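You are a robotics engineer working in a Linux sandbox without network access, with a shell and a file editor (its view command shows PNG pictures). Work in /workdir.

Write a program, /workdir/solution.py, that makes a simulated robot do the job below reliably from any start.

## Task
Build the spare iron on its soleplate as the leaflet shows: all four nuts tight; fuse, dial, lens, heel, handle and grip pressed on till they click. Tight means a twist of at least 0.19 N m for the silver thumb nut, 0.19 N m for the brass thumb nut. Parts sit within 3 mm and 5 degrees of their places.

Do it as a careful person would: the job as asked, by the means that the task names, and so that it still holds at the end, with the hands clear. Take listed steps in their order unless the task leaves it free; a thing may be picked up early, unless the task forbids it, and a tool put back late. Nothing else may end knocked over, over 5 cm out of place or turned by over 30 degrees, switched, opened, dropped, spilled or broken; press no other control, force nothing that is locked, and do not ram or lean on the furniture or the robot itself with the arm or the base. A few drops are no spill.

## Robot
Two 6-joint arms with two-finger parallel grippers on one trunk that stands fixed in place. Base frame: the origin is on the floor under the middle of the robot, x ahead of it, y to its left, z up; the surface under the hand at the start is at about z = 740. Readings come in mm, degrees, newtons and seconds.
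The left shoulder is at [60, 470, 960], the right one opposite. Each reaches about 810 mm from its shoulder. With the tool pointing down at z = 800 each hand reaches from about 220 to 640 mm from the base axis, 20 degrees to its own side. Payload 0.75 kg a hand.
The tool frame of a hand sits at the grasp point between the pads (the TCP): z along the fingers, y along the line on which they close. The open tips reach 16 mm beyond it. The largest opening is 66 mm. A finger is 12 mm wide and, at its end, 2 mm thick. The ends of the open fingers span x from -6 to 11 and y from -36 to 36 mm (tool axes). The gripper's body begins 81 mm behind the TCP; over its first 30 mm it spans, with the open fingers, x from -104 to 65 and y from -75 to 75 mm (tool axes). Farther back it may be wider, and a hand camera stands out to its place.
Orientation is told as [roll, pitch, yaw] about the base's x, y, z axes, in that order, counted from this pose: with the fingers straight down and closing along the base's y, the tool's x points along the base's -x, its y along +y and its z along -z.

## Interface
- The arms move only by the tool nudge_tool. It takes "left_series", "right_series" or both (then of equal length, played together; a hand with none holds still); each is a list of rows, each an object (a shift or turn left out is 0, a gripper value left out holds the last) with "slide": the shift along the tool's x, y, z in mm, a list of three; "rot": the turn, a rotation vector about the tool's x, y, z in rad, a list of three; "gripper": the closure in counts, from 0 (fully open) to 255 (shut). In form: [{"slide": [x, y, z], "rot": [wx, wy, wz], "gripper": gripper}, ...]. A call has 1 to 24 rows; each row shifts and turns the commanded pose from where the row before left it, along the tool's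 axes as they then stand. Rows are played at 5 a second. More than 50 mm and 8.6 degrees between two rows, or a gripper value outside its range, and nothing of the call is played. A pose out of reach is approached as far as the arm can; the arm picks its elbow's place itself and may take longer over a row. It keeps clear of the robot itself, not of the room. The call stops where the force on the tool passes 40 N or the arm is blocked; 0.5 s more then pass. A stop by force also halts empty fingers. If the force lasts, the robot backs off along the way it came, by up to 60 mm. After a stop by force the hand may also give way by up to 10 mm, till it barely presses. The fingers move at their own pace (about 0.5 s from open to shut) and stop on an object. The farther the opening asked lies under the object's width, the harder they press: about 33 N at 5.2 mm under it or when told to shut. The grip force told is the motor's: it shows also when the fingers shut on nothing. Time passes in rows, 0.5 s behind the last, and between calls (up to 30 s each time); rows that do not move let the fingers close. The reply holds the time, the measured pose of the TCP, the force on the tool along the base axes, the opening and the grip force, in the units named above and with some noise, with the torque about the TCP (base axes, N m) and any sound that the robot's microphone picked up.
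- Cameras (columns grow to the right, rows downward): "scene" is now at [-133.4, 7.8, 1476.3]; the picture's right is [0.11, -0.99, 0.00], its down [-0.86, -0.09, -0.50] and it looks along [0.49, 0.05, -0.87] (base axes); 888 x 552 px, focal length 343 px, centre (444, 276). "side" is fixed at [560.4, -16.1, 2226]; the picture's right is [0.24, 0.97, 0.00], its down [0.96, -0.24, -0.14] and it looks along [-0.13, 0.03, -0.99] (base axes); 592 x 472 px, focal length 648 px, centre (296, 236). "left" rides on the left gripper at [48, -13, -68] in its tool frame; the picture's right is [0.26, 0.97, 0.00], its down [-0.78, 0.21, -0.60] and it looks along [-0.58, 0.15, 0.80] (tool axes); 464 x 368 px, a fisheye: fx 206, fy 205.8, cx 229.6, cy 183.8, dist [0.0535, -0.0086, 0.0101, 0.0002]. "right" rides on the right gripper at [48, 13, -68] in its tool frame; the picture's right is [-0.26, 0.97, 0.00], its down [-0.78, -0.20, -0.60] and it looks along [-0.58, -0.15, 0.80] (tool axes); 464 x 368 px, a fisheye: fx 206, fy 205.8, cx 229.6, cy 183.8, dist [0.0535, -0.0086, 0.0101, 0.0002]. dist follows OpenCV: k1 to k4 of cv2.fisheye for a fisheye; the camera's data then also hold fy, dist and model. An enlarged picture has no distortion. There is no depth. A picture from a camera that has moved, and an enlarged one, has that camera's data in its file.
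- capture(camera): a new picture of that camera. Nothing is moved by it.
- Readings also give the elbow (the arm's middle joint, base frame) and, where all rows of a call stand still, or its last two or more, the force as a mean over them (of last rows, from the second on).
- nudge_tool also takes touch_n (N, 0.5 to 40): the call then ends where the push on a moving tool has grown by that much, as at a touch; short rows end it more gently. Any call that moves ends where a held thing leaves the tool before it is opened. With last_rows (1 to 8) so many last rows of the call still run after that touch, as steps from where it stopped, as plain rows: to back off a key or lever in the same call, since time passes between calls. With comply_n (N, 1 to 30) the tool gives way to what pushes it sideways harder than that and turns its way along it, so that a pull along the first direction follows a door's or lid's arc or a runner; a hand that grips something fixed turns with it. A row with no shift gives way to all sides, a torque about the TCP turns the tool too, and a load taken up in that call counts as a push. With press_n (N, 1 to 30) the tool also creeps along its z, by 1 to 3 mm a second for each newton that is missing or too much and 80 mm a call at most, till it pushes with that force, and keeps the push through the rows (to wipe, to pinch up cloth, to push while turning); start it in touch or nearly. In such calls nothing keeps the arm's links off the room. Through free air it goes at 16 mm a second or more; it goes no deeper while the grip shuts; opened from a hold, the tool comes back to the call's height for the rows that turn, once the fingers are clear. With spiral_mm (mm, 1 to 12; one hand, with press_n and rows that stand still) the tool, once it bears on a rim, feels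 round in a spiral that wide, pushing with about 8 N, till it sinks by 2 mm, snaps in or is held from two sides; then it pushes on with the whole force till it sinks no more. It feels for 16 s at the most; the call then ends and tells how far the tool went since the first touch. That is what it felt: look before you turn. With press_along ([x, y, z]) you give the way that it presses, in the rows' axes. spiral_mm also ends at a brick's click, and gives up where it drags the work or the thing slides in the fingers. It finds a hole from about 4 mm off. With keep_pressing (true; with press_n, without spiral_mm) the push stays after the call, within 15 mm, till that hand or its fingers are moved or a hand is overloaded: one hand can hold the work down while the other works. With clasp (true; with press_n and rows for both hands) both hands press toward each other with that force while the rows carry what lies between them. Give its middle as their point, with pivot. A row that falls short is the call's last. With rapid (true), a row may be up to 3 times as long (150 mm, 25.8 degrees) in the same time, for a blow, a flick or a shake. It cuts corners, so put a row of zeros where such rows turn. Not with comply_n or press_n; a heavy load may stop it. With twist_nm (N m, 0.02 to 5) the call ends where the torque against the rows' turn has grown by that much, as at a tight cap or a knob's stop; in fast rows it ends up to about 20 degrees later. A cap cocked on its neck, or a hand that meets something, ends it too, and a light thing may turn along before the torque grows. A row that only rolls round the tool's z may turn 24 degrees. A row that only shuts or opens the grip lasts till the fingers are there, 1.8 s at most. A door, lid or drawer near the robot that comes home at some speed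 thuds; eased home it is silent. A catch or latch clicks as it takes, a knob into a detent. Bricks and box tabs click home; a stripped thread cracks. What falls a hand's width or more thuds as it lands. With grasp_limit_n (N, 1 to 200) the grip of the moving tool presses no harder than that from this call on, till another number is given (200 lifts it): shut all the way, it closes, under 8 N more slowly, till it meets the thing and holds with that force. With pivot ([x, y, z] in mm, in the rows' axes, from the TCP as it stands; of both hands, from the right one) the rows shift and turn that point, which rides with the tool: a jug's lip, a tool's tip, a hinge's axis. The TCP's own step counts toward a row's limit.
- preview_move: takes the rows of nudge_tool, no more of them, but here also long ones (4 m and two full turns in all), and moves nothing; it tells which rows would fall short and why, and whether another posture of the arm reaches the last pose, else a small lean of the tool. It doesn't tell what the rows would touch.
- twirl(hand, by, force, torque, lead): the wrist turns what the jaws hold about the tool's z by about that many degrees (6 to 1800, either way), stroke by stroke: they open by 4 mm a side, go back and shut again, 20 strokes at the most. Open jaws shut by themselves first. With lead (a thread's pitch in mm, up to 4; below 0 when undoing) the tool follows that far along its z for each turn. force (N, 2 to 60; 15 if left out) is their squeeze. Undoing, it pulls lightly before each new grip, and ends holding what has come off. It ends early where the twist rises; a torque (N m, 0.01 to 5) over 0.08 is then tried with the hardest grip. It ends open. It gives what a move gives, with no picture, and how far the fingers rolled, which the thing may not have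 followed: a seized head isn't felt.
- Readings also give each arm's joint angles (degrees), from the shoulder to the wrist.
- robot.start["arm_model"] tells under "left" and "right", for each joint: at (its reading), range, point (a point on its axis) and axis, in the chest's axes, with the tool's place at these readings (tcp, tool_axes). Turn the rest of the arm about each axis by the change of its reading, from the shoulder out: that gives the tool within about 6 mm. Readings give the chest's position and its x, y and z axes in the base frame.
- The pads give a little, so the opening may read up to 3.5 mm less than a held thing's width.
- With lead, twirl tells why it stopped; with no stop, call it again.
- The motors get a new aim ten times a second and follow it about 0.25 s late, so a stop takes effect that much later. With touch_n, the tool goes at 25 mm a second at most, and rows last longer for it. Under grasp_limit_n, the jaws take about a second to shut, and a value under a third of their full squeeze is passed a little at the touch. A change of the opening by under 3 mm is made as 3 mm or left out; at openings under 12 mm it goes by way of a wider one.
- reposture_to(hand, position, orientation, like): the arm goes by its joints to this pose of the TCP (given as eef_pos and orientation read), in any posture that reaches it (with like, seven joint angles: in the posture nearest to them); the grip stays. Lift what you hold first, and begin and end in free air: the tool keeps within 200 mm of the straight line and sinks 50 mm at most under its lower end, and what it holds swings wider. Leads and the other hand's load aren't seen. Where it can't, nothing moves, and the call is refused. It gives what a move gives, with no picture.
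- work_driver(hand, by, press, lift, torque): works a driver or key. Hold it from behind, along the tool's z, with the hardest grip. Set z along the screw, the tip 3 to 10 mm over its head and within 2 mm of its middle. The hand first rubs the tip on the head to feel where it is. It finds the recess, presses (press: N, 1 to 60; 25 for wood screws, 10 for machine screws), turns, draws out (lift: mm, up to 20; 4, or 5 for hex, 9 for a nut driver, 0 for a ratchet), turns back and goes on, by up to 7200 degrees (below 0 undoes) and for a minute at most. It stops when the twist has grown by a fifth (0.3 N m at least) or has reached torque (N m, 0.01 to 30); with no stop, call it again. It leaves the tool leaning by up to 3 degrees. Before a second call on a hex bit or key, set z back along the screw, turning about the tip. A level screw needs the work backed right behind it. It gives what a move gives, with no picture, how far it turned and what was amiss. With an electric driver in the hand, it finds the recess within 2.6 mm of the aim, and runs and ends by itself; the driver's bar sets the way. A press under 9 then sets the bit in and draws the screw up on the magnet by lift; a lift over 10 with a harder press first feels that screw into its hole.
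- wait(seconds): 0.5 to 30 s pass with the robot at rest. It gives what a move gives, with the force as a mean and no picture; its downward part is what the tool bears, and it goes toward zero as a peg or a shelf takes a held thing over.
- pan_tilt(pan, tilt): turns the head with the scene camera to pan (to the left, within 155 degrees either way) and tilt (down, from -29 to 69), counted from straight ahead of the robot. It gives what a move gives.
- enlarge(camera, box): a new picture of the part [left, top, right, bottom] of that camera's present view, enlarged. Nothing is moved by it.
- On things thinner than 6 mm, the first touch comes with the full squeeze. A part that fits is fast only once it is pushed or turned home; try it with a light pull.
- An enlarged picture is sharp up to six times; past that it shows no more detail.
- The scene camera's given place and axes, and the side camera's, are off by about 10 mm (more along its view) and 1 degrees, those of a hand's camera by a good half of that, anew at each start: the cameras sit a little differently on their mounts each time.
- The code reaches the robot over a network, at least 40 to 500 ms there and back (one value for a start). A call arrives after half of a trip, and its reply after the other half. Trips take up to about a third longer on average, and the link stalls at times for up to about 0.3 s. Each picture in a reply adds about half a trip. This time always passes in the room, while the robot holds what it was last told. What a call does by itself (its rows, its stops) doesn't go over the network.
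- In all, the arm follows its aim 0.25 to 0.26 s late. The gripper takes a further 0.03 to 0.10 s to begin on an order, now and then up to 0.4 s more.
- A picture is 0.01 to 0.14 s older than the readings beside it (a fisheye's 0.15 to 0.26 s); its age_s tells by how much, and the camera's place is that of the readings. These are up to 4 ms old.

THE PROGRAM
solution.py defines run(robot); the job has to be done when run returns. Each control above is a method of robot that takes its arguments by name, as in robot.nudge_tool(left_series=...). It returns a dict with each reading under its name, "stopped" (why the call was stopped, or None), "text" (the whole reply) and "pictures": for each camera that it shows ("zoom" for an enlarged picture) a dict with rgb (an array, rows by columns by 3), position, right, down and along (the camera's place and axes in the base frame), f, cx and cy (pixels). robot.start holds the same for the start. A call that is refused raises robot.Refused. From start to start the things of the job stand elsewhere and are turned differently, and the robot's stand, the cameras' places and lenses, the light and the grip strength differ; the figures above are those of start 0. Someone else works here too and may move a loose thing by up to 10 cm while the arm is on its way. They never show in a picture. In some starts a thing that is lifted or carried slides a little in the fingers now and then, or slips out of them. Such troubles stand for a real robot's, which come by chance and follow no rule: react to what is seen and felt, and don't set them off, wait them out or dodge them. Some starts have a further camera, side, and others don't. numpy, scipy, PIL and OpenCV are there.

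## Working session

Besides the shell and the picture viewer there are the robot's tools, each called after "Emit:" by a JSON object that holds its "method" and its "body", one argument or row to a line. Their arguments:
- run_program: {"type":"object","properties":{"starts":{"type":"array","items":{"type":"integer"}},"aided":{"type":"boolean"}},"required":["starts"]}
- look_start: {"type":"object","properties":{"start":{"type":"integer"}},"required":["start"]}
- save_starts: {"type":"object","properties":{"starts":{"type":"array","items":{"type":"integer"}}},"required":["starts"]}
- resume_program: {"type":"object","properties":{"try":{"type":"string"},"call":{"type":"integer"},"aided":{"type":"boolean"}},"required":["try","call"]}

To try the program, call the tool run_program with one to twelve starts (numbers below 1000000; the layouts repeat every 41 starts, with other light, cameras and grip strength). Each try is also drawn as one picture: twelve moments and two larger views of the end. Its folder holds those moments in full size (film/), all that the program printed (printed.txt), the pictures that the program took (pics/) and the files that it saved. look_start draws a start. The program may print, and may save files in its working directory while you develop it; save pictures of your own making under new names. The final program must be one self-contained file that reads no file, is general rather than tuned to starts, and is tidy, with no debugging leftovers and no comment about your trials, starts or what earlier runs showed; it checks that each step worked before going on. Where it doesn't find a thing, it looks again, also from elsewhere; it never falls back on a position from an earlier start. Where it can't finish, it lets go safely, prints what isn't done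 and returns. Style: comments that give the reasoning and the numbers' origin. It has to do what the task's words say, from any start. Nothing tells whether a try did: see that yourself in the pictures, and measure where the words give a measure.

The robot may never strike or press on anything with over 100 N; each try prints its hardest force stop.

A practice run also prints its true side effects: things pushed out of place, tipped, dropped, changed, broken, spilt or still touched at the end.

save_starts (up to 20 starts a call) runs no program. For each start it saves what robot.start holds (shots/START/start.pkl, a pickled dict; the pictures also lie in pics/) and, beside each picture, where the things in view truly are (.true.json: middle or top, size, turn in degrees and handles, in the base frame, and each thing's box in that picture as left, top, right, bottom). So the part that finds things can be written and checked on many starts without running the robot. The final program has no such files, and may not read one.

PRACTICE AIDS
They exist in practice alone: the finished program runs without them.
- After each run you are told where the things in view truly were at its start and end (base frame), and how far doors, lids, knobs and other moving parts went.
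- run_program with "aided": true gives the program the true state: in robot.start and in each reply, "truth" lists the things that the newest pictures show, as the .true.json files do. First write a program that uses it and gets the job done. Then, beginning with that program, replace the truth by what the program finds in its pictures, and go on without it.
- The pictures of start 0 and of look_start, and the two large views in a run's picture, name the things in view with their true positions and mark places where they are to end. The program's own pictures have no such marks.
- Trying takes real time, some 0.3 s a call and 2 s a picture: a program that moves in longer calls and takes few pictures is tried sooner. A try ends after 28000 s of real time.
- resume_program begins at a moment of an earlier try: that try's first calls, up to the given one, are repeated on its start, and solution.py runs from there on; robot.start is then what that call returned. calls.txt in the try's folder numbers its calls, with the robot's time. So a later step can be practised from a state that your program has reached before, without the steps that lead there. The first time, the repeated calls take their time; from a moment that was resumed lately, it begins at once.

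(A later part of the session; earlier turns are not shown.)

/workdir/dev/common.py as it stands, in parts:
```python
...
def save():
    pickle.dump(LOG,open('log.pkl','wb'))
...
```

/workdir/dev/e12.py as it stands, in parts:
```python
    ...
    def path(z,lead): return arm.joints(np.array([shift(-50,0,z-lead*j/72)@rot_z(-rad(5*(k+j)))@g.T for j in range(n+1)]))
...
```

Emit:
{"method": "run_program", "body": {
  "starts": [40,84,85,88,97,105,108,111,116,120,175]
}}

```text
start 40: the program ran to its end; ended at 1595 s after 1190 calls; force stops 0; side effects: none; picture: runs/032_start40/film.png
truly, at the start (base frame, mm): brown heating element middle [398.0, 399.0, 758.0], turned -89.0 degrees; white insulating plate middle [486.0, 400.0, 758.0], turned -89.0 degrees; black pressure plate middle [604.0, 485.0, 755.0], turned 176.0 degrees; white spacer middle [296.0, 280.0, 756.0], turned -14.0 degrees; white spacer middle [468.0, 227.0, 756.0], turned 31.0 degrees; blue thermostat middle [647.0, 383.0, 760.0], turned -136.0 degrees; white terminal block middle [585.0, 243.0, 758.0], turned 90.0 degrees; teal skirt middle [556.0, -226.0, 760.0], turned -89.0 degrees; cream hood middle [420.0, -227.0, 767.0], turned -89.0 degrees; silver thumb nut middle [423.0, 262.0, 753.0], turned 4.0 degrees; silver thumb nut middle [305.0, 215.0, 753.0], turned 139.0 degrees; red fuse middle [539.0, 299.0, 755.0], turned 152.0 degrees; brass thumb nut middle [324.0, -334.0, 753.0], turned -89.0 degrees; brass thumb nut middle [325.0, -391.0, 753.0], turned -89.0 degrees; heat dial middle [535.0, -422.0, 752.0], turned 132.0 degrees; orange lamp lens middle [402.0, -347.0, 754.0], turned -52.0 degrees
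truly, at the end (base frame, mm): brown heating element middle [479.0, 39.0, 768.0], turned -90.0 degrees; white insulating plate middle [478.0, 39.0, 772.0], turned -90.0 degrees; black pressure plate middle [479.0, 38.0, 781.0], turned -90.0 degrees; white spacer middle [478.0, 10.0, 801.0], turned -11.0 degrees; white spacer middle [478.0, 90.0, 801.0], turned -1.0 degrees; blue thermostat middle [479.0, 49.0, 802.0], turned -90.0 degrees; white terminal block middle [478.0, 123.0, 776.0], turned 90.0 degrees; teal skirt middle [478.0, 42.0, 772.0], turned -90.0 degrees; cream hood middle [479.0, 43.0, 804.0], turned -90.0 degrees; silver thumb nut middle [478.0, 90.0, 787.0], turned 15.0 degrees; silver thumb nut middle [478.0, 10.0, 787.0], turned 72.0 degrees; red fuse middle [478.0, 123.0, 787.0], turned 90.0 degrees; brass thumb nut middle [478.0, 10.0, 819.0], turned 18.0 degrees; brass thumb nut middle [478.0, 90.0, 819.0], turned 30.0 degrees; heat dial middle [479.0, 49.0, 821.0], turned -90.0 degrees; orange lamp lens middle [478.0, -23.0, 820.0], turned -123.0 degrees
At the spacer: the spacer is not held so that it can be put on.
At the lens: the lens is not where it was.
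The iron is built.

start 84: the program ran to its end; ended at 2145 s after 1293 calls; force stops 1, the hardest at 40 N; side effects: none; picture: runs/032_start84/film.png
truly, at the start (base frame, mm): brown heating element middle [452.0, 349.0, 758.0], turned -90.0 degrees; white insulating plate middle [540.0, 349.0, 758.0], turned -90.0 degrees; black pressure plate middle [725.0, 378.0, 747.0], turned 80.0 degrees; white spacer middle [478.0, 218.0, 756.0], turned -111.0 degrees; white spacer middle [377.0, 151.0, 756.0], turned 100.0 degrees; blue thermostat middle [607.0, 282.0, 768.0], turned -73.0 degrees; white terminal block middle [647.0, 188.0, 758.0], turned -94.0 degrees; teal skirt middle [610.0, -278.0, 760.0], turned -90.0 degrees; cream hood middle [474.0, -275.0, 767.0], turned -90.0 degrees; silver thumb nut middle [435.0, 240.0, 753.0], turned -90.0 degrees; silver thumb nut middle [491.0, 141.0, 752.0], turned -177.0 degrees; red fuse middle [617.0, 474.0, 747.0], turned -123.0 degrees; brass thumb nut middle [375.0, -380.0, 753.0], turned -90.0 degrees; brass thumb nut middle [353.0, -424.0, 753.0], turned 132.0 degrees; heat dial middle [538.0, -419.0, 754.0], turned 97.0 degrees; orange lamp lens middle [448.0, -463.0, 754.0], turned -87.0 degrees
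truly, at the end (base frame, mm): brown heating element middle [530.0, -9.0, 768.0], turned -89.0 degrees; white insulating plate middle [530.0, -9.0, 772.0], turned -89.0 degrees; black pressure plate middle [530.0, -9.0, 781.0], turned -88.0 degrees; white spacer middle [530.0, 41.0, 801.0], turned -7.0 degrees; blue thermostat middle [530.0, 2.0, 802.0], turned -88.0 degrees; white terminal block middle [529.0, 74.0, 776.0], turned -89.0 degrees; teal skirt middle [530.0, -7.0, 772.0], turned -89.0 degrees; cream hood middle [530.0, -5.0, 804.0], turned -89.0 degrees; silver thumb nut middle [531.0, -39.0, 787.0], turned -145.0 degrees; silver thumb nut middle [529.0, 41.0, 787.0], turned -160.0 degrees; red fuse middle [529.0, 74.0, 787.0], turned 90.0 degrees; brass thumb nut middle [531.0, -39.0, 819.0], turned -2.0 degrees; brass thumb nut middle [529.0, 41.0, 819.0], turned -122.0 degrees; heat dial middle [530.0, 2.0, 821.0], turned -89.0 degrees; orange lamp lens middle [532.0, -71.0, 820.0], turned 112.0 degrees; teal heel rest middle [528.0, 85.0, 815.0], turned -91.0 degrees
At the pressure plate: the part slipped out of the fingers.
The iron is built.

start 85: the program ran to its end; ended at 1629 s after 1167 calls; force stops 0; side effects: none; picture: runs/032_start85/film.png
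truly, at the start (base frame, mm): brown heating element middle [394.0, 400.0, 758.0], turned -90.0 degrees; white insulating plate middle [482.0, 400.0, 758.0], turned -90.0 degrees; black pressure plate middle [581.0, 494.0, 756.0], turned 92.0 degrees; white spacer middle [355.0, 296.0, 756.0], turned 122.0 degrees; white spacer middle [326.0, 213.0, 756.0], turned -113.0 degrees; blue thermostat middle [658.0, 329.0, 760.0], turned -77.0 degrees; white terminal block middle [564.0, 231.0, 758.0], turned -90.0 degrees; teal skirt middle [560.0, -228.0, 760.0], turned -90.0 degrees; cream hood middle [424.0, -225.0, 767.0], turned -90.0 degrees; silver thumb nut middle [485.0, 502.0, 751.0], turned -150.0 degrees; silver thumb nut middle [465.0, 239.0, 753.0], turned 55.0 degrees; red fuse middle [571.0, 277.0, 755.0], turned 129.0 degrees; brass thumb nut middle [306.0, -331.0, 753.0], turned -107.0 degrees; brass thumb nut middle [325.0, -387.0, 753.0], turned -90.0 degrees; heat dial middle [487.0, -422.0, 752.0], turned 64.0 degrees; orange lamp lens middle [380.0, -370.0, 754.0], turned -124.0 degrees
truly, at the end (base frame, mm): brown heating element middle [480.0, 37.0, 768.0], turned -90.0 degrees; white insulating plate middle [480.0, 37.0, 772.0], turned -90.0 degrees; black pressure plate middle [481.0, 37.0, 781.0], turned -90.0 degrees; white spacer middle [481.0, 88.0, 801.0], turned -174.0 degrees; blue thermostat middle [481.0, 49.0, 802.0], turned -89.0 degrees; white terminal block middle [481.0, 121.0, 776.0], turned -91.0 degrees; teal skirt middle [481.0, 40.0, 772.0], turned -90.0 degrees; cream hood middle [480.0, 40.0, 804.0], turned -90.0 degrees; silver thumb nut middle [481.0, 9.0, 787.0], turned 102.0 degrees; silver thumb nut middle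 [481.0, 89.0, 787.0], turned 67.0 degrees; red fuse middle [481.0, 121.0, 787.0], turned 88.0 degrees; brass thumb nut middle [481.0, 89.0, 819.0], turned -40.0 degrees; brass thumb nut middle [481.0, 9.0, 819.0], turned -10.0 degrees; heat dial middle [481.0, 49.0, 821.0], turned -89.0 degrees; orange lamp lens middle [480.0, -25.0, 820.0], turned 170.0 degrees; teal heel rest middle [480.0, 130.0, 815.0], turned -91.0 degrees
At the brass nut: the part slipped out of the fingers.
The iron is built.

start 88: the program ran to its end; ended at 2013 s after 1289 calls; force stops 1, the hardest at 44 N; side effects: none; picture: runs/032_start88/film.png
truly, at the start (base frame, mm): brown heating element middle [402.0, 449.0, 758.0], turned -90.0 degrees; white insulating plate middle [490.0, 449.0, 758.0], turned -90.0 degrees; black pressure plate middle [632.0, 461.0, 757.0], turned 1.0 degrees; white spacer middle [323.0, 332.0, 756.0], turned 13.0 degrees; white spacer middle [473.0, 229.0, 747.0], turned 177.0 degrees; blue thermostat middle [549.0, 516.0, 768.0], turned 86.0 degrees; white terminal block middle [521.0, 272.0, 758.0], turned 20.0 degrees; teal skirt middle [593.0, -209.0, 760.0], turned 6.0 degrees; cream hood middle [424.0, -175.0, 767.0], turned -90.0 degrees; silver thumb nut middle [385.0, 340.0, 753.0], turned -90.0 degrees; silver thumb nut middle [364.0, 238.0, 751.0], turned -169.0 degrees; red fuse middle [649.0, 524.0, 747.0], turned 37.0 degrees; brass thumb nut middle [325.0, -280.0, 753.0], turned -90.0 degrees; brass thumb nut middle [325.0, -337.0, 753.0], turned -90.0 degrees; heat dial middle [421.0, -324.0, 754.0], turned 168.0 degrees; orange lamp lens middle [404.0, -375.0, 746.0], turned 12.0 degrees
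truly, at the end (base frame, mm): brown heating element middle [480.0, 89.0, 768.0], turned -90.0 degrees; white insulating plate middle [480.0, 89.0, 772.0], turned -90.0 degrees; black pressure plate middle [480.0, 89.0, 781.0], turned -90.0 degrees; white spacer middle [480.0, 140.0, 801.0], turned -43.0 degrees; white spacer middle [481.0, 59.0, 801.0], turned 171.0 degrees; blue thermostat middle [479.0, 100.0, 802.0], turned 90.0 degrees; white terminal block middle [481.0, 172.0, 776.0], turned 89.0 degrees; teal skirt middle [481.0, 90.0, 772.0], turned -90.0 degrees; cream hood middle [480.0, 91.0, 804.0], turned -90.0 degrees; silver thumb nut middle [481.0, 140.0, 787.0], turned -109.0 degrees; silver thumb nut middle [481.0, 60.0, 787.0], turned -100.0 degrees; red fuse middle [481.0, 172.0, 787.0], turned 89.0 degrees; brass thumb nut middle [481.0, 60.0, 819.0], turned -20.0 degrees; brass thumb nut middle [481.0, 140.0, 819.0], turned 12.0 degrees; heat dial middle [479.0, 100.0, 821.0], turned -89.0 degrees; orange lamp lens middle [479.0, 26.0, 820.0], turned -18.0 degrees
At the silver nut: the fingers did not shut on the silver nut.
The iron is built.

start 97: the program ran to its end; ended at 2073 s after 1405 calls; force stops 0; side effects: none; picture: runs/032_start97/film.png
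truly, at the start (base frame, mm): brown heating element middle [452.0, 449.0, 758.0], turned -90.0 degrees; white insulating plate middle [540.0, 449.0, 758.0], turned -90.0 degrees; black pressure plate middle [595.0, 557.0, 754.0], turned 114.0 degrees; white spacer middle [506.0, 333.0, 756.0], turned -59.0 degrees; white spacer middle [322.0, 293.0, 747.0], turned -98.0 degrees; blue thermostat middle [698.0, 339.0, 760.0], turned -73.0 degrees; white terminal block middle [589.0, 299.0, 758.0], turned 90.0 degrees; teal skirt middle [610.0, -178.0, 760.0], turned -90.0 degrees; cream hood middle [474.0, -175.0, 767.0], turned -90.0 degrees; silver thumb nut middle [321.0, 481.0, 745.0], turned -94.0 degrees; silver thumb nut middle [527.0, 275.0, 753.0], turned -57.0 degrees; red fuse middle [747.0, 383.0, 747.0], turned -120.0 degrees; brass thumb nut middle [350.0, -282.0, 753.0], turned 136.0 degrees; brass thumb nut middle [337.0, -359.0, 750.0], turned 68.0 degrees; heat dial middle [529.0, -340.0, 754.0], turned 38.0 degrees; orange lamp lens middle [460.0, -337.0, 754.0], turned 132.0 degrees
truly, at the end (base frame, mm): brown heating element middle [530.0, 88.0, 768.0], turned -90.0 degrees; white insulating plate middle [530.0, 88.0, 772.0], turned -90.0 degrees; black pressure plate middle [530.0, 88.0, 781.0], turned -90.0 degrees; white spacer middle [530.0, 139.0, 801.0], turned -118.0 degrees; blue thermostat middle [529.0, 100.0, 802.0], turned 90.0 degrees; white terminal block middle [530.0, 171.0, 776.0], turned 90.0 degrees; teal skirt middle [530.0, 90.0, 772.0], turned -90.0 degrees; cream hood middle [531.0, 91.0, 804.0], turned -90.0 degrees; silver thumb nut middle [530.0, 60.0, 787.0], turned 159.0 degrees; silver thumb nut middle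 [530.0, 140.0, 787.0], turned -138.0 degrees; red fuse middle [530.0, 171.0, 787.0], turned -90.0 degrees; brass thumb nut middle [530.0, 140.0, 819.0], turned -161.0 degrees; brass thumb nut middle [530.0, 60.0, 819.0], turned -68.0 degrees; heat dial middle [529.0, 100.0, 821.0], turned -90.0 degrees; orange lamp lens middle [531.0, 26.0, 820.0], turned 45.0 degrees; teal heel rest middle [531.0, 181.0, 815.0], turned -90.0 degrees
At the thermostat: the thermostat is not where it was.
At the thermostat: the thermostat has slid in the fingers.
The iron is built.

start 105: the program ran to its end; ended at 2480 s after 1389 calls; force stops 0; side effects: none; picture: runs/032_start105/film.png
truly, at the start (base frame, mm): brown heating element middle [452.0, 399.0, 758.0], turned -90.0 degrees; white insulating plate middle [540.0, 399.0, 758.0], turned -90.0 degrees; black pressure plate middle [615.0, 413.0, 763.0], turned 89.0 degrees; white spacer middle [501.0, 259.0, 756.0], turned 26.0 degrees; white spacer middle [543.0, 180.0, 747.0], turned -176.0 degrees; blue thermostat middle [736.0, 350.0, 760.0], turned 136.0 degrees; white terminal block middle [641.0, 234.0, 758.0], turned 1.0 degrees; teal skirt middle [610.0, -228.0, 760.0], turned -90.0 degrees; cream hood middle [474.0, -225.0, 767.0], turned -90.0 degrees; silver thumb nut middle [496.0, 499.0, 752.0], turned 118.0 degrees; silver thumb nut middle [491.0, 214.0, 753.0], turned -108.0 degrees; red fuse middle [708.0, 441.0, 747.0], turned 122.0 degrees; brass thumb nut middle [363.0, -346.0, 753.0], turned 68.0 degrees; brass thumb nut middle [375.0, -387.0, 753.0], turned -90.0 degrees; heat dial middle [501.0, -407.0, 754.0], turned 111.0 degrees; orange lamp lens middle [546.0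, -384.0, 754.0], turned 93.0 degrees
truly, at the end (base frame, mm): brown heating element middle [529.0, 39.0, 768.0], turned -90.0 degrees; white insulating plate middle [529.0, 39.0, 772.0], turned -90.0 degrees; black pressure plate middle [529.0, 39.0, 781.0], turned -90.0 degrees; white spacer middle [530.0, 90.0, 801.0], turned 57.0 degrees; white spacer middle [529.0, 11.0, 801.0], turned 49.0 degrees; blue thermostat middle [529.0, 51.0, 802.0], turned 90.0 degrees; white terminal block middle [528.0, 123.0, 776.0], turned -90.0 degrees; teal skirt middle [529.0, 41.0, 772.0], turned -90.0 degrees; cream hood middle [529.0, 44.0, 804.0], turned -88.0 degrees; silver thumb nut middle [529.0, 11.0, 787.0], turned -100.0 degrees; silver thumb nut middle [529.0, 91.0, 787.0], turned -46.0 degrees; red fuse middle [528.0, 123.0, 787.0], turned 90.0 degrees; brass thumb nut middle [529.0, 11.0, 819.0], turned 129.0 degrees; brass thumb nut middle [529.0, 91.0, 819.0], turned -15.0 degrees; heat dial middle [529.0, 51.0, 821.0], turned -90.0 degrees; orange lamp lens middle [531.0, -21.0, 820.0], turned 21.0 degrees
At the silver nut: the silver nut is not held so that it can be put on.
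At the spacer: the spacer is not held so that it can be put on.
The iron is built.

start 108: the program ran to its end; ended at 2210 s after 1362 calls; force stops 4, the hardest at 46 N; side effects: none; picture: runs/032_start108/film.png
truly, at the start (base frame, mm): brown heating element middle [452.0, 349.0, 758.0], turned -90.0 degrees; white insulating plate middle [540.0, 349.0, 758.0], turned -90.0 degrees; black pressure plate middle [677.0, 444.0, 755.0], turned 83.0 degrees; white spacer middle [354.0, 208.0, 756.0], turned -123.0 degrees; white spacer middle [421.0, 171.0, 756.0], turned -124.0 degrees; blue thermostat middle [705.0, 284.0, 760.0], turned 13.0 degrees; white terminal block middle [648.0, 171.0, 758.0], turned 97.0 degrees; teal skirt middle [594.0, -273.0, 760.0], turned 89.0 degrees; cream hood middle [474.0, -275.0, 767.0], turned -90.0 degrees; silver thumb nut middle [321.0, 371.0, 745.0], turned 171.0 degrees; silver thumb nut middle [542.0, 170.0, 753.0], turned -54.0 degrees; red fuse middle [547.0, 229.0, 755.0], turned 83.0 degrees; brass thumb nut middle [336.0, -378.0, 750.0], turned -162.0 degrees; brass thumb nut middle [341.0, -451.0, 752.0], turned -42.0 degrees; heat dial middle [520.0, -430.0, 754.0], turned -90.0 degrees; orange lamp lens middle [424.0, -419.0, 754.0], turned -50.0 degrees
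truly, at the end (base frame, mm): brown heating element middle [528.0, -5.0, 768.0], turned -89.0 degrees; white insulating plate middle [527.0, -6.0, 772.0], turned -90.0 degrees; black pressure plate middle [527.0, -5.0, 781.0], turned -88.0 degrees; white spacer middle [527.0, 46.0, 801.0], turned 120.0 degrees; white spacer middle [527.0, -33.0, 801.0], turned 169.0 degrees; blue thermostat middle [527.0, 6.0, 802.0], turned -89.0 degrees; white terminal block middle [525.0, 78.0, 776.0], turned 91.0 degrees; teal skirt middle [528.0, -3.0, 772.0], turned -89.0 degrees; cream hood middle [527.0, 0.0, 804.0], turned -87.0 degrees; silver thumb nut middle [528.0, -34.0, 787.0], turned 76.0 degrees; silver thumb nut middle [526.0, 46.0, 787.0], turned 180.0 degrees; red fuse middle [525.0, 78.0, 787.0], turned 90.0 degrees; brass thumb nut middle [528.0, -34.0, 819.0], turned -37.0 degrees; brass thumb nut middle [526.0, 46.0, 819.0], turned 172.0 degrees; heat dial middle [527.0, 6.0, 821.0], turned -89.0 degrees; orange lamp lens middle [530.0, -66.0, 820.0], turned -136.0 degrees
The iron is built.

start 111: the program ran to its end; ended at 1786 s after 1218 calls; force stops 0; side effects: none; picture: runs/032_start111/film.png
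truly, at the start (base frame, mm): brown heating element middle [402.0, 349.0, 758.0], turned -90.0 degrees; white insulating plate middle [490.0, 349.0, 758.0], turned -90.0 degrees; black pressure plate middle [619.0, 425.0, 757.0], turned 92.0 degrees; white spacer middle [445.0, 240.0, 756.0], turned -90.0 degrees; white spacer middle [288.0, 139.0, 748.0], turned 79.0 degrees; blue thermostat middle [498.0, 213.0, 768.0], turned -12.0 degrees; white terminal block middle [572.0, 180.0, 758.0], turned -90.0 degrees; teal skirt middle [560.0, -278.0, 760.0], turned -90.0 degrees; cream hood middle [424.0, -275.0, 767.0], turned -90.0 degrees; silver thumb nut middle [385.0, 240.0, 753.0], turned -90.0 degrees; silver thumb nut middle [337.0, 200.0, 753.0], turned 60.0 degrees; red fuse middle [665.0, 289.0, 747.0], turned -178.0 degrees; brass thumb nut middle [325.0, -380.0, 753.0], turned -90.0 degrees; brass thumb nut middle [325.0, -437.0, 753.0], turned -90.0 degrees; heat dial middle [392.0, -430.0, 754.0], turned 39.0 degrees; orange lamp lens middle [502.0, -472.0, 746.0], turned 110.0 degrees
truly, at the end (base frame, mm): brown heating element middle [480.0, -14.0, 768.0], turned -90.0 degrees; white insulating plate middle [479.0, -14.0, 772.0], turned -90.0 degrees; black pressure plate middle [479.0, -13.0, 781.0], turned -90.0 degrees; white spacer middle [479.0, 37.0, 801.0], turned 18.0 degrees; white spacer middle [480.0, -42.0, 801.0], turned -28.0 degrees; blue thermostat middle [480.0, -2.0, 802.0], turned -90.0 degrees; white terminal block middle [479.0, 71.0, 776.0], turned -90.0 degrees; teal skirt middle [479.0, -12.0, 772.0], turned -90.0 degrees; cream hood middle [480.0, -10.0, 804.0], turned -90.0 degrees; silver thumb nut middle [479.0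, 38.0, 787.0], turned -74.0 degrees; silver thumb nut middle [479.0, -42.0, 787.0], turned 23.0 degrees; red fuse middle [479.0, 71.0, 787.0], turned 90.0 degrees; brass thumb nut middle [479.0, 38.0, 819.0], turned 30.0 degrees; brass thumb nut middle [479.0, -42.0, 819.0], turned -101.0 degrees; heat dial middle [480.0, -2.0, 821.0], turned -90.0 degrees; orange lamp lens middle [480.0, -75.0, 820.0], turned 120.0 degrees
At the grip: the part slipped out of the fingers.
The iron is built.

start 116: the program ran to its end; ended at 1990 s after 1247 calls; force stops 0; side effects: none; picture: runs/032_start116/film.png
truly, at the start (base frame, mm): brown heating element middle [402.0, 399.0, 758.0], turned -90.0 degrees; white insulating plate middle [490.0, 399.0, 758.0], turned -90.0 degrees; black pressure plate middle [592.0, 443.0, 763.0], turned 104.0 degrees; white spacer middle [424.0, 512.0, 747.0], turned -175.0 degrees; white spacer middle [328.0, 209.0, 756.0], turned 30.0 degrees; blue thermostat middle [687.0, 452.0, 760.0], turned 78.0 degrees; white terminal block middle [554.0, 246.0, 758.0], turned -7.0 degrees; teal skirt middle [560.0, -228.0, 760.0], turned -90.0 degrees; cream hood middle [424.0, -225.0, 767.0], turned -90.0 degrees; silver thumb nut middle [365.0, 274.0, 753.0], turned 38.0 degrees; silver thumb nut middle [487.0, 208.0, 753.0], turned 77.0 degrees; red fuse middle [660.0, 303.0, 747.0], turned 112.0 degrees; brass thumb nut middle [299.0, -274.0, 753.0], turned 170.0 degrees; brass thumb nut middle [322.0, -363.0, 753.0], turned 80.0 degrees; heat dial middle [470.0, -380.0, 754.0], turned -90.0 degrees; orange lamp lens middle [419.0, -373.0, 754.0], turned 73.0 degrees
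truly, at the end (base frame, mm): brown heating element middle [480.0, 40.0, 768.0], turned -89.0 degrees; white insulating plate middle [478.0, 38.0, 772.0], turned -89.0 degrees; black pressure plate middle [479.0, 39.0, 781.0], turned -89.0 degrees; white spacer middle [479.0, 10.0, 801.0], turned -108.0 degrees; white spacer middle [479.0, 90.0, 801.0], turned 86.0 degrees; blue thermostat middle [478.0, 50.0, 802.0], turned 91.0 degrees; white terminal block middle [477.0, 123.0, 776.0], turned -89.0 degrees; teal skirt middle [480.0, 40.0, 772.0], turned -89.0 degrees; cream hood middle [478.0, 42.0, 804.0], turned -90.0 degrees; silver thumb nut middle [479.0, 11.0, 787.0], turned -16.0 degrees; silver thumb nut middle [478.0, 91.0, 787.0], turned 54.0 degrees; red fuse middle [477.0, 123.0, 787.0], turned 90.0 degrees; brass thumb nut middle [479.0, 11.0, 819.0], turned 89.0 degrees; brass thumb nut middle [478.0, 91.0, 819.0], turned -173.0 degrees; heat dial middle [478.0, 50.0, 821.0], turned -89.0 degrees; orange lamp lens middle [478.0, -24.0, 820.0], turned -2.0 degrees
At the brass nut: something is in the way of the fingers at the brass nut.
The iron is built.

start 120: the program ran to its end; ended at 1893 s after 1311 calls; force stops 0; side effects: none; picture: runs/032_start120/film.png
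truly, at the start (base frame, mm): brown heating element middle [393.0, 291.0, 758.0], turned -90.0 degrees; white insulating plate middle [481.0, 291.0, 758.0], turned -90.0 degrees; black pressure plate middle [581.0, 357.0, 759.0], turned 84.0 degrees; white spacer middle [371.0, 190.0, 756.0], turned -125.0 degrees; white spacer middle [368.0, 118.0, 756.0], turned 47.0 degrees; blue thermostat middle [652.0, 261.0, 760.0], turned -36.0 degrees; white terminal block middle [516.0, 115.0, 758.0], turned 44.0 degrees; teal skirt middle [595.0, -368.0, 760.0], turned -177.0 degrees; cream hood middle [424.0, -325.0, 767.0], turned -90.0 degrees; silver thumb nut middle [318.0, 156.0, 753.0], turned -154.0 degrees; silver thumb nut middle [304.0, 106.0, 753.0], turned -103.0 degrees; red fuse middle [525.0, 180.0, 755.0], turned -158.0 degrees; brass thumb nut middle [325.0, -430.0, 753.0], turned -90.0 degrees; brass thumb nut middle [324.0, -521.0, 751.0], turned -116.0 degrees; heat dial middle [430.0, -462.0, 754.0], turned -163.0 degrees; orange lamp lens middle [376.0, -551.0, 747.0], turned -7.0 degrees
truly, at the end (base frame, mm): brown heating element middle [481.0, -64.0, 768.0], turned -91.0 degrees; white insulating plate middle [481.0, -64.0, 772.0], turned -90.0 degrees; black pressure plate middle [481.0, -62.0, 781.0], turned -89.0 degrees; white spacer middle [481.0, -91.0, 801.0], turned 172.0 degrees; white spacer middle [480.0, -11.0, 801.0], turned -2.0 degrees; blue thermostat middle [481.0, -51.0, 802.0], turned -89.0 degrees; white terminal block middle [480.0, 20.0, 776.0], turned -89.0 degrees; teal skirt middle [480.0, -60.0, 772.0], turned -90.0 degrees; cream hood middle [481.0, -59.0, 804.0], turned -89.0 degrees; silver thumb nut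 middle [481.0, -91.0, 787.0], turned 165.0 degrees; silver thumb nut middle [481.0, -11.0, 787.0], turned 176.0 degrees; red fuse middle [480.0, 20.0, 787.0], turned 90.0 degrees; brass thumb nut middle [480.0, -91.0, 819.0], turned -138.0 degrees; brass thumb nut middle [480.0, -11.0, 819.0], turned 26.0 degrees; heat dial middle [481.0, -51.0, 821.0], turned -90.0 degrees; orange lamp lens middle [482.0, -125.0, 820.0], turned -65.0 degrees
At the silver nut: something is in the way of the fingers at the silver nut.
The iron is built.

start 175: the program ran to its end; ended at 1967 s after 1316 calls; force stops 0; side effects: none; picture: runs/032_start175/film.png
truly, at the start (base frame, mm): brown heating element middle [452.0, 249.0, 758.0], turned -90.0 degrees; white insulating plate middle [540.0, 249.0, 758.0], turned -90.0 degrees; black pressure plate middle [697.0, 288.0, 757.0], turned 7.0 degrees; white spacer middle [366.0, 387.0, 748.0], turned 91.0 degrees; white spacer middle [494.0, 33.0, 747.0], turned 2.0 degrees; blue thermostat middle [703.0, 166.0, 760.0], turned -107.0 degrees; white terminal block middle [575.0, 65.0, 758.0], turned 131.0 degrees; teal skirt middle [606.0, -385.0, 760.0], turned -90.0 degrees; cream hood middle [470.0, -382.0, 767.0], turned -90.0 degrees; silver thumb nut middle [324.0, 186.0, 745.0], turned 77.0 degrees; silver thumb nut middle [367.0, 94.0, 753.0], turned -89.0 degrees; red fuse middle [595.0, 290.0, 755.0], turned 158.0 degrees; brass thumb nut middle [358.0, -446.0, 753.0], turned -10.0 degrees; brass thumb nut middle [371.0, -544.0, 753.0], turned -90.0 degrees; heat dial middle [486.0, -532.0, 754.0], turned 10.0 degrees; orange lamp lens middle [412.0, -518.0, 754.0], turned -75.0 degrees
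truly, at the end (base frame, mm): brown heating element middle [528.0, -113.0, 768.0], turned -90.0 degrees; white insulating plate middle [528.0, -113.0, 772.0], turned -90.0 degrees; black pressure plate middle [528.0, -113.0, 781.0], turned -90.0 degrees; white spacer middle [529.0, -63.0, 801.0], turned -125.0 degrees; white spacer middle [527.0, -142.0, 801.0], turned 36.0 degrees; blue thermostat middle [528.0, -102.0, 802.0], turned 89.0 degrees; white terminal block middle [529.0, -31.0, 776.0], turned 90.0 degrees; teal skirt middle [528.0, -111.0, 772.0], turned -90.0 degrees; cream hood middle [529.0, -109.0, 804.0], turned -89.0 degrees; silver thumb nut middle [528.0, -142.0, 787.0], turned 147.0 degrees; silver thumb nut middle [529.0, -62.0, 787.0], turned 138.0 degrees; red fuse middle [529.0, -31.0, 787.0], turned 87.0 degrees; brass thumb nut middle [528.0, -142.0, 819.0], turned 47.0 degrees; brass thumb nut middle [529.0, -62.0, 819.0], turned 4.0 degrees; heat dial middle [486.0, -532.0, 754.0], turned 10.0 degrees; orange lamp lens middle [412.0, -518.0, 754.0], turned -75.0 degrees
At the insulator: the fingers did not shut on the insulator.
At the silver nut: the part slipped out of the fingers.
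At the heel: something is in the way of the fingers at the heel.
At the heel: no hand can get at the heel.
At the heel: no hand can get at the heel.
At the heel: no hand can get at the heel.
At the heel: no hand can get at the heel.
At the heel: no hand can get at the heel.
At the heel: no hand can get at the heel.
At the heel: no hand can get at the heel.
At the heel: no hand can get at the heel.
At the heel: no hand can get at the heel.
At the heel: no hand can get at the heel.
At the heel: no hand can get at the heel.
Stopped: the heel could not be fitted.
Not done: heel, lens, dial, handle, grip
```

```bash
cd /workdir; ls runs | tail -15; ls runs/032_start84 runs/032_start84/film; cmp solution.py final_B.py && echo same
```

```text
031_start11
031_start134
031_start48
031_start52
032_start105
032_start108
032_start111
032_start116
032_start120
032_start175
032_start40
032_start84
032_start85
032_start88
032_start97
runs/032_start84:
calls.txt
film
film.png
pics
printed.txt
solution.py

runs/032_start84/film:
00_0s.png
01_58s.png
02_106s.png
03_213s.png
04_329s.png
05_515s.png
06_707s.png
07_872s.png
08_1073s.png
09_1471s.png
10_1814s.png
11_2145s.png
same
```

View /workdir/runs/032_start84/film.png

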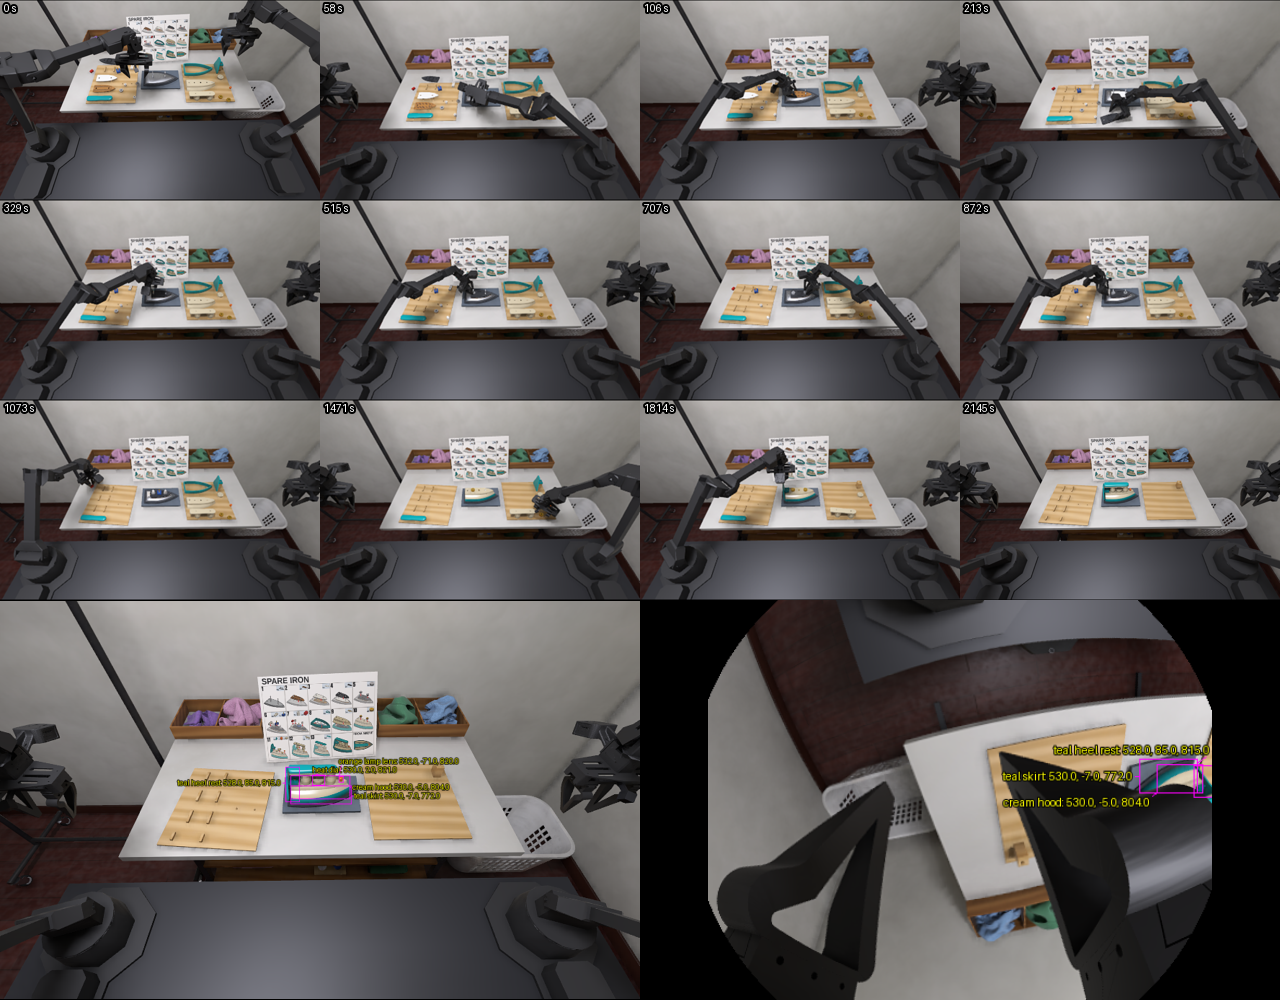

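```bash
cd /workdir; python3 -c "
from PIL import Image
import glob
for s in [40,84,85,88,97,105,108,111,116,120,175]:
    print(s, Image.open(f'runs/032_start{s}/film.png').size, Image.open(sorted(glob.glob(f'runs/032_start{s}/film/*'))[-1]).size, len(glob.glob(f'runs/032_start{s}/pics/*.png')))
"; tail -5 runs/032_start84/calls.txt; cat runs/032_start175/printed.txt; ls runs/032_start84/pics | tail
```

```text
40 (1280, 1000) (640, 400) 261
84 (1280, 1000) (640, 400) 259
85 (1280, 1000) (640, 400) 237
88 (1280, 1000) (640, 400) 253
97 (1280, 1000) (640, 400) 291
105 (1280, 1000) (640, 400) 268
108 (1280, 1000) (640, 400) 260
111 (1280, 1000) (640, 400) 269
116 (1280, 1000) (640, 400) 245
120 (1280, 1000) (640, 400) 256
175 (1280, 1000) (640, 400) 409
1289 2137.8 s reposture_to
1290 2138.0 s enlarge
1291 2138.4 s capture
1292 2144.3 s nudge_tool
1293 2145.2 s nudge_tool
At the insulator: the fingers did not shut on the insulator.
At the silver nut: the part slipped out of the fingers.
At the heel: something is in the way of the fingers at the heel.
At the heel: no hand can get at the heel.
At the heel: no hand can get at the heel.
At the heel: no hand can get at the heel.
At the heel: no hand can get at the heel.
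At the heel: no hand can get at the heel.
At the heel: no hand can get at the heel.
At the heel: no hand can get at the heel.
At the heel: no hand can get at the heel.
At the heel: no hand can get at the heel.
At the heel: no hand can get at the heel.
At the heel: no hand can get at the heel.
Stopped: the heel could not be fitted.
Not done: heel, lens, dial, handle, grip
961_right.json
961_right.png
979_zoom.json
979_zoom.png
980_right.json
980_right.png
995_zoom.json
995_zoom.png
996_right.json
996_right.png
```

```bash
cd /workdir; cat > dev/endm.py <<'E'
from PIL import Image, ImageDraw
import glob,sys,os,re
run=sys.argv[1]; out=sys.argv[2]
ims=[]
for d in sorted(glob.glob(f'runs/{run}_start*'),key=lambda d:int(d.split('start')[1])):
    z=sorted(glob.glob(d+'/pics/*_zoom.png'),key=lambda p:int(os.path.basename(p).split('_')[0]))
    print(d,z[-1])
    im=Image.open(z[-1]).convert('RGB'); im.thumbnail((480,360))
    t=Image.new('RGB',(480,360)); t.paste(im,(0,0)); ImageDraw.Draw(t).text((4,4),d.split('/')[1]+' '+os.path.basename(z[-1]),fill=(255,255,0)); ims.append(t)
W=4; H=(len(ims)+W-1)//W
M=Image.new('RGB',(480*W,360*H))
for i,t in enumerate(ims): M.paste(t,(480*(i%W),360*(i//W)))
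M.save(out)
E
ls runs/032_start84/pics | sort -n | tail -12; python3 dev/endm.py 032 dev/ab1.png
```

```text
1334_zoom.json
1334_zoom.png
1335_left.json
1335_left.png
1340_zoom.json
1340_zoom.png
1341_left.json
1341_left.png
1360_zoom.json
1360_zoom.png
1361_left.json
1361_left.png
runs/032_start40 runs/032_start40/pics/1251_zoom.png
runs/032_start84 runs/032_start84/pics/1360_zoom.png
runs/032_start85 runs/032_start85/pics/1228_zoom.png
runs/032_start88 runs/032_start88/pics/1355_zoom.png
runs/032_start97 runs/032_start97/pics/1472_zoom.png
runs/032_start105 runs/032_start105/pics/1460_zoom.png
runs/032_start108 runs/032_start108/pics/1431_zoom.png
runs/032_start111 runs/032_start111/pics/1281_zoom.png
runs/032_start116 runs/032_start116/pics/1313_zoom.png
runs/032_start120 runs/032_start120/pics/1376_zoom.png
runs/032_start175 runs/032_start175/pics/1381_zoom.png
```

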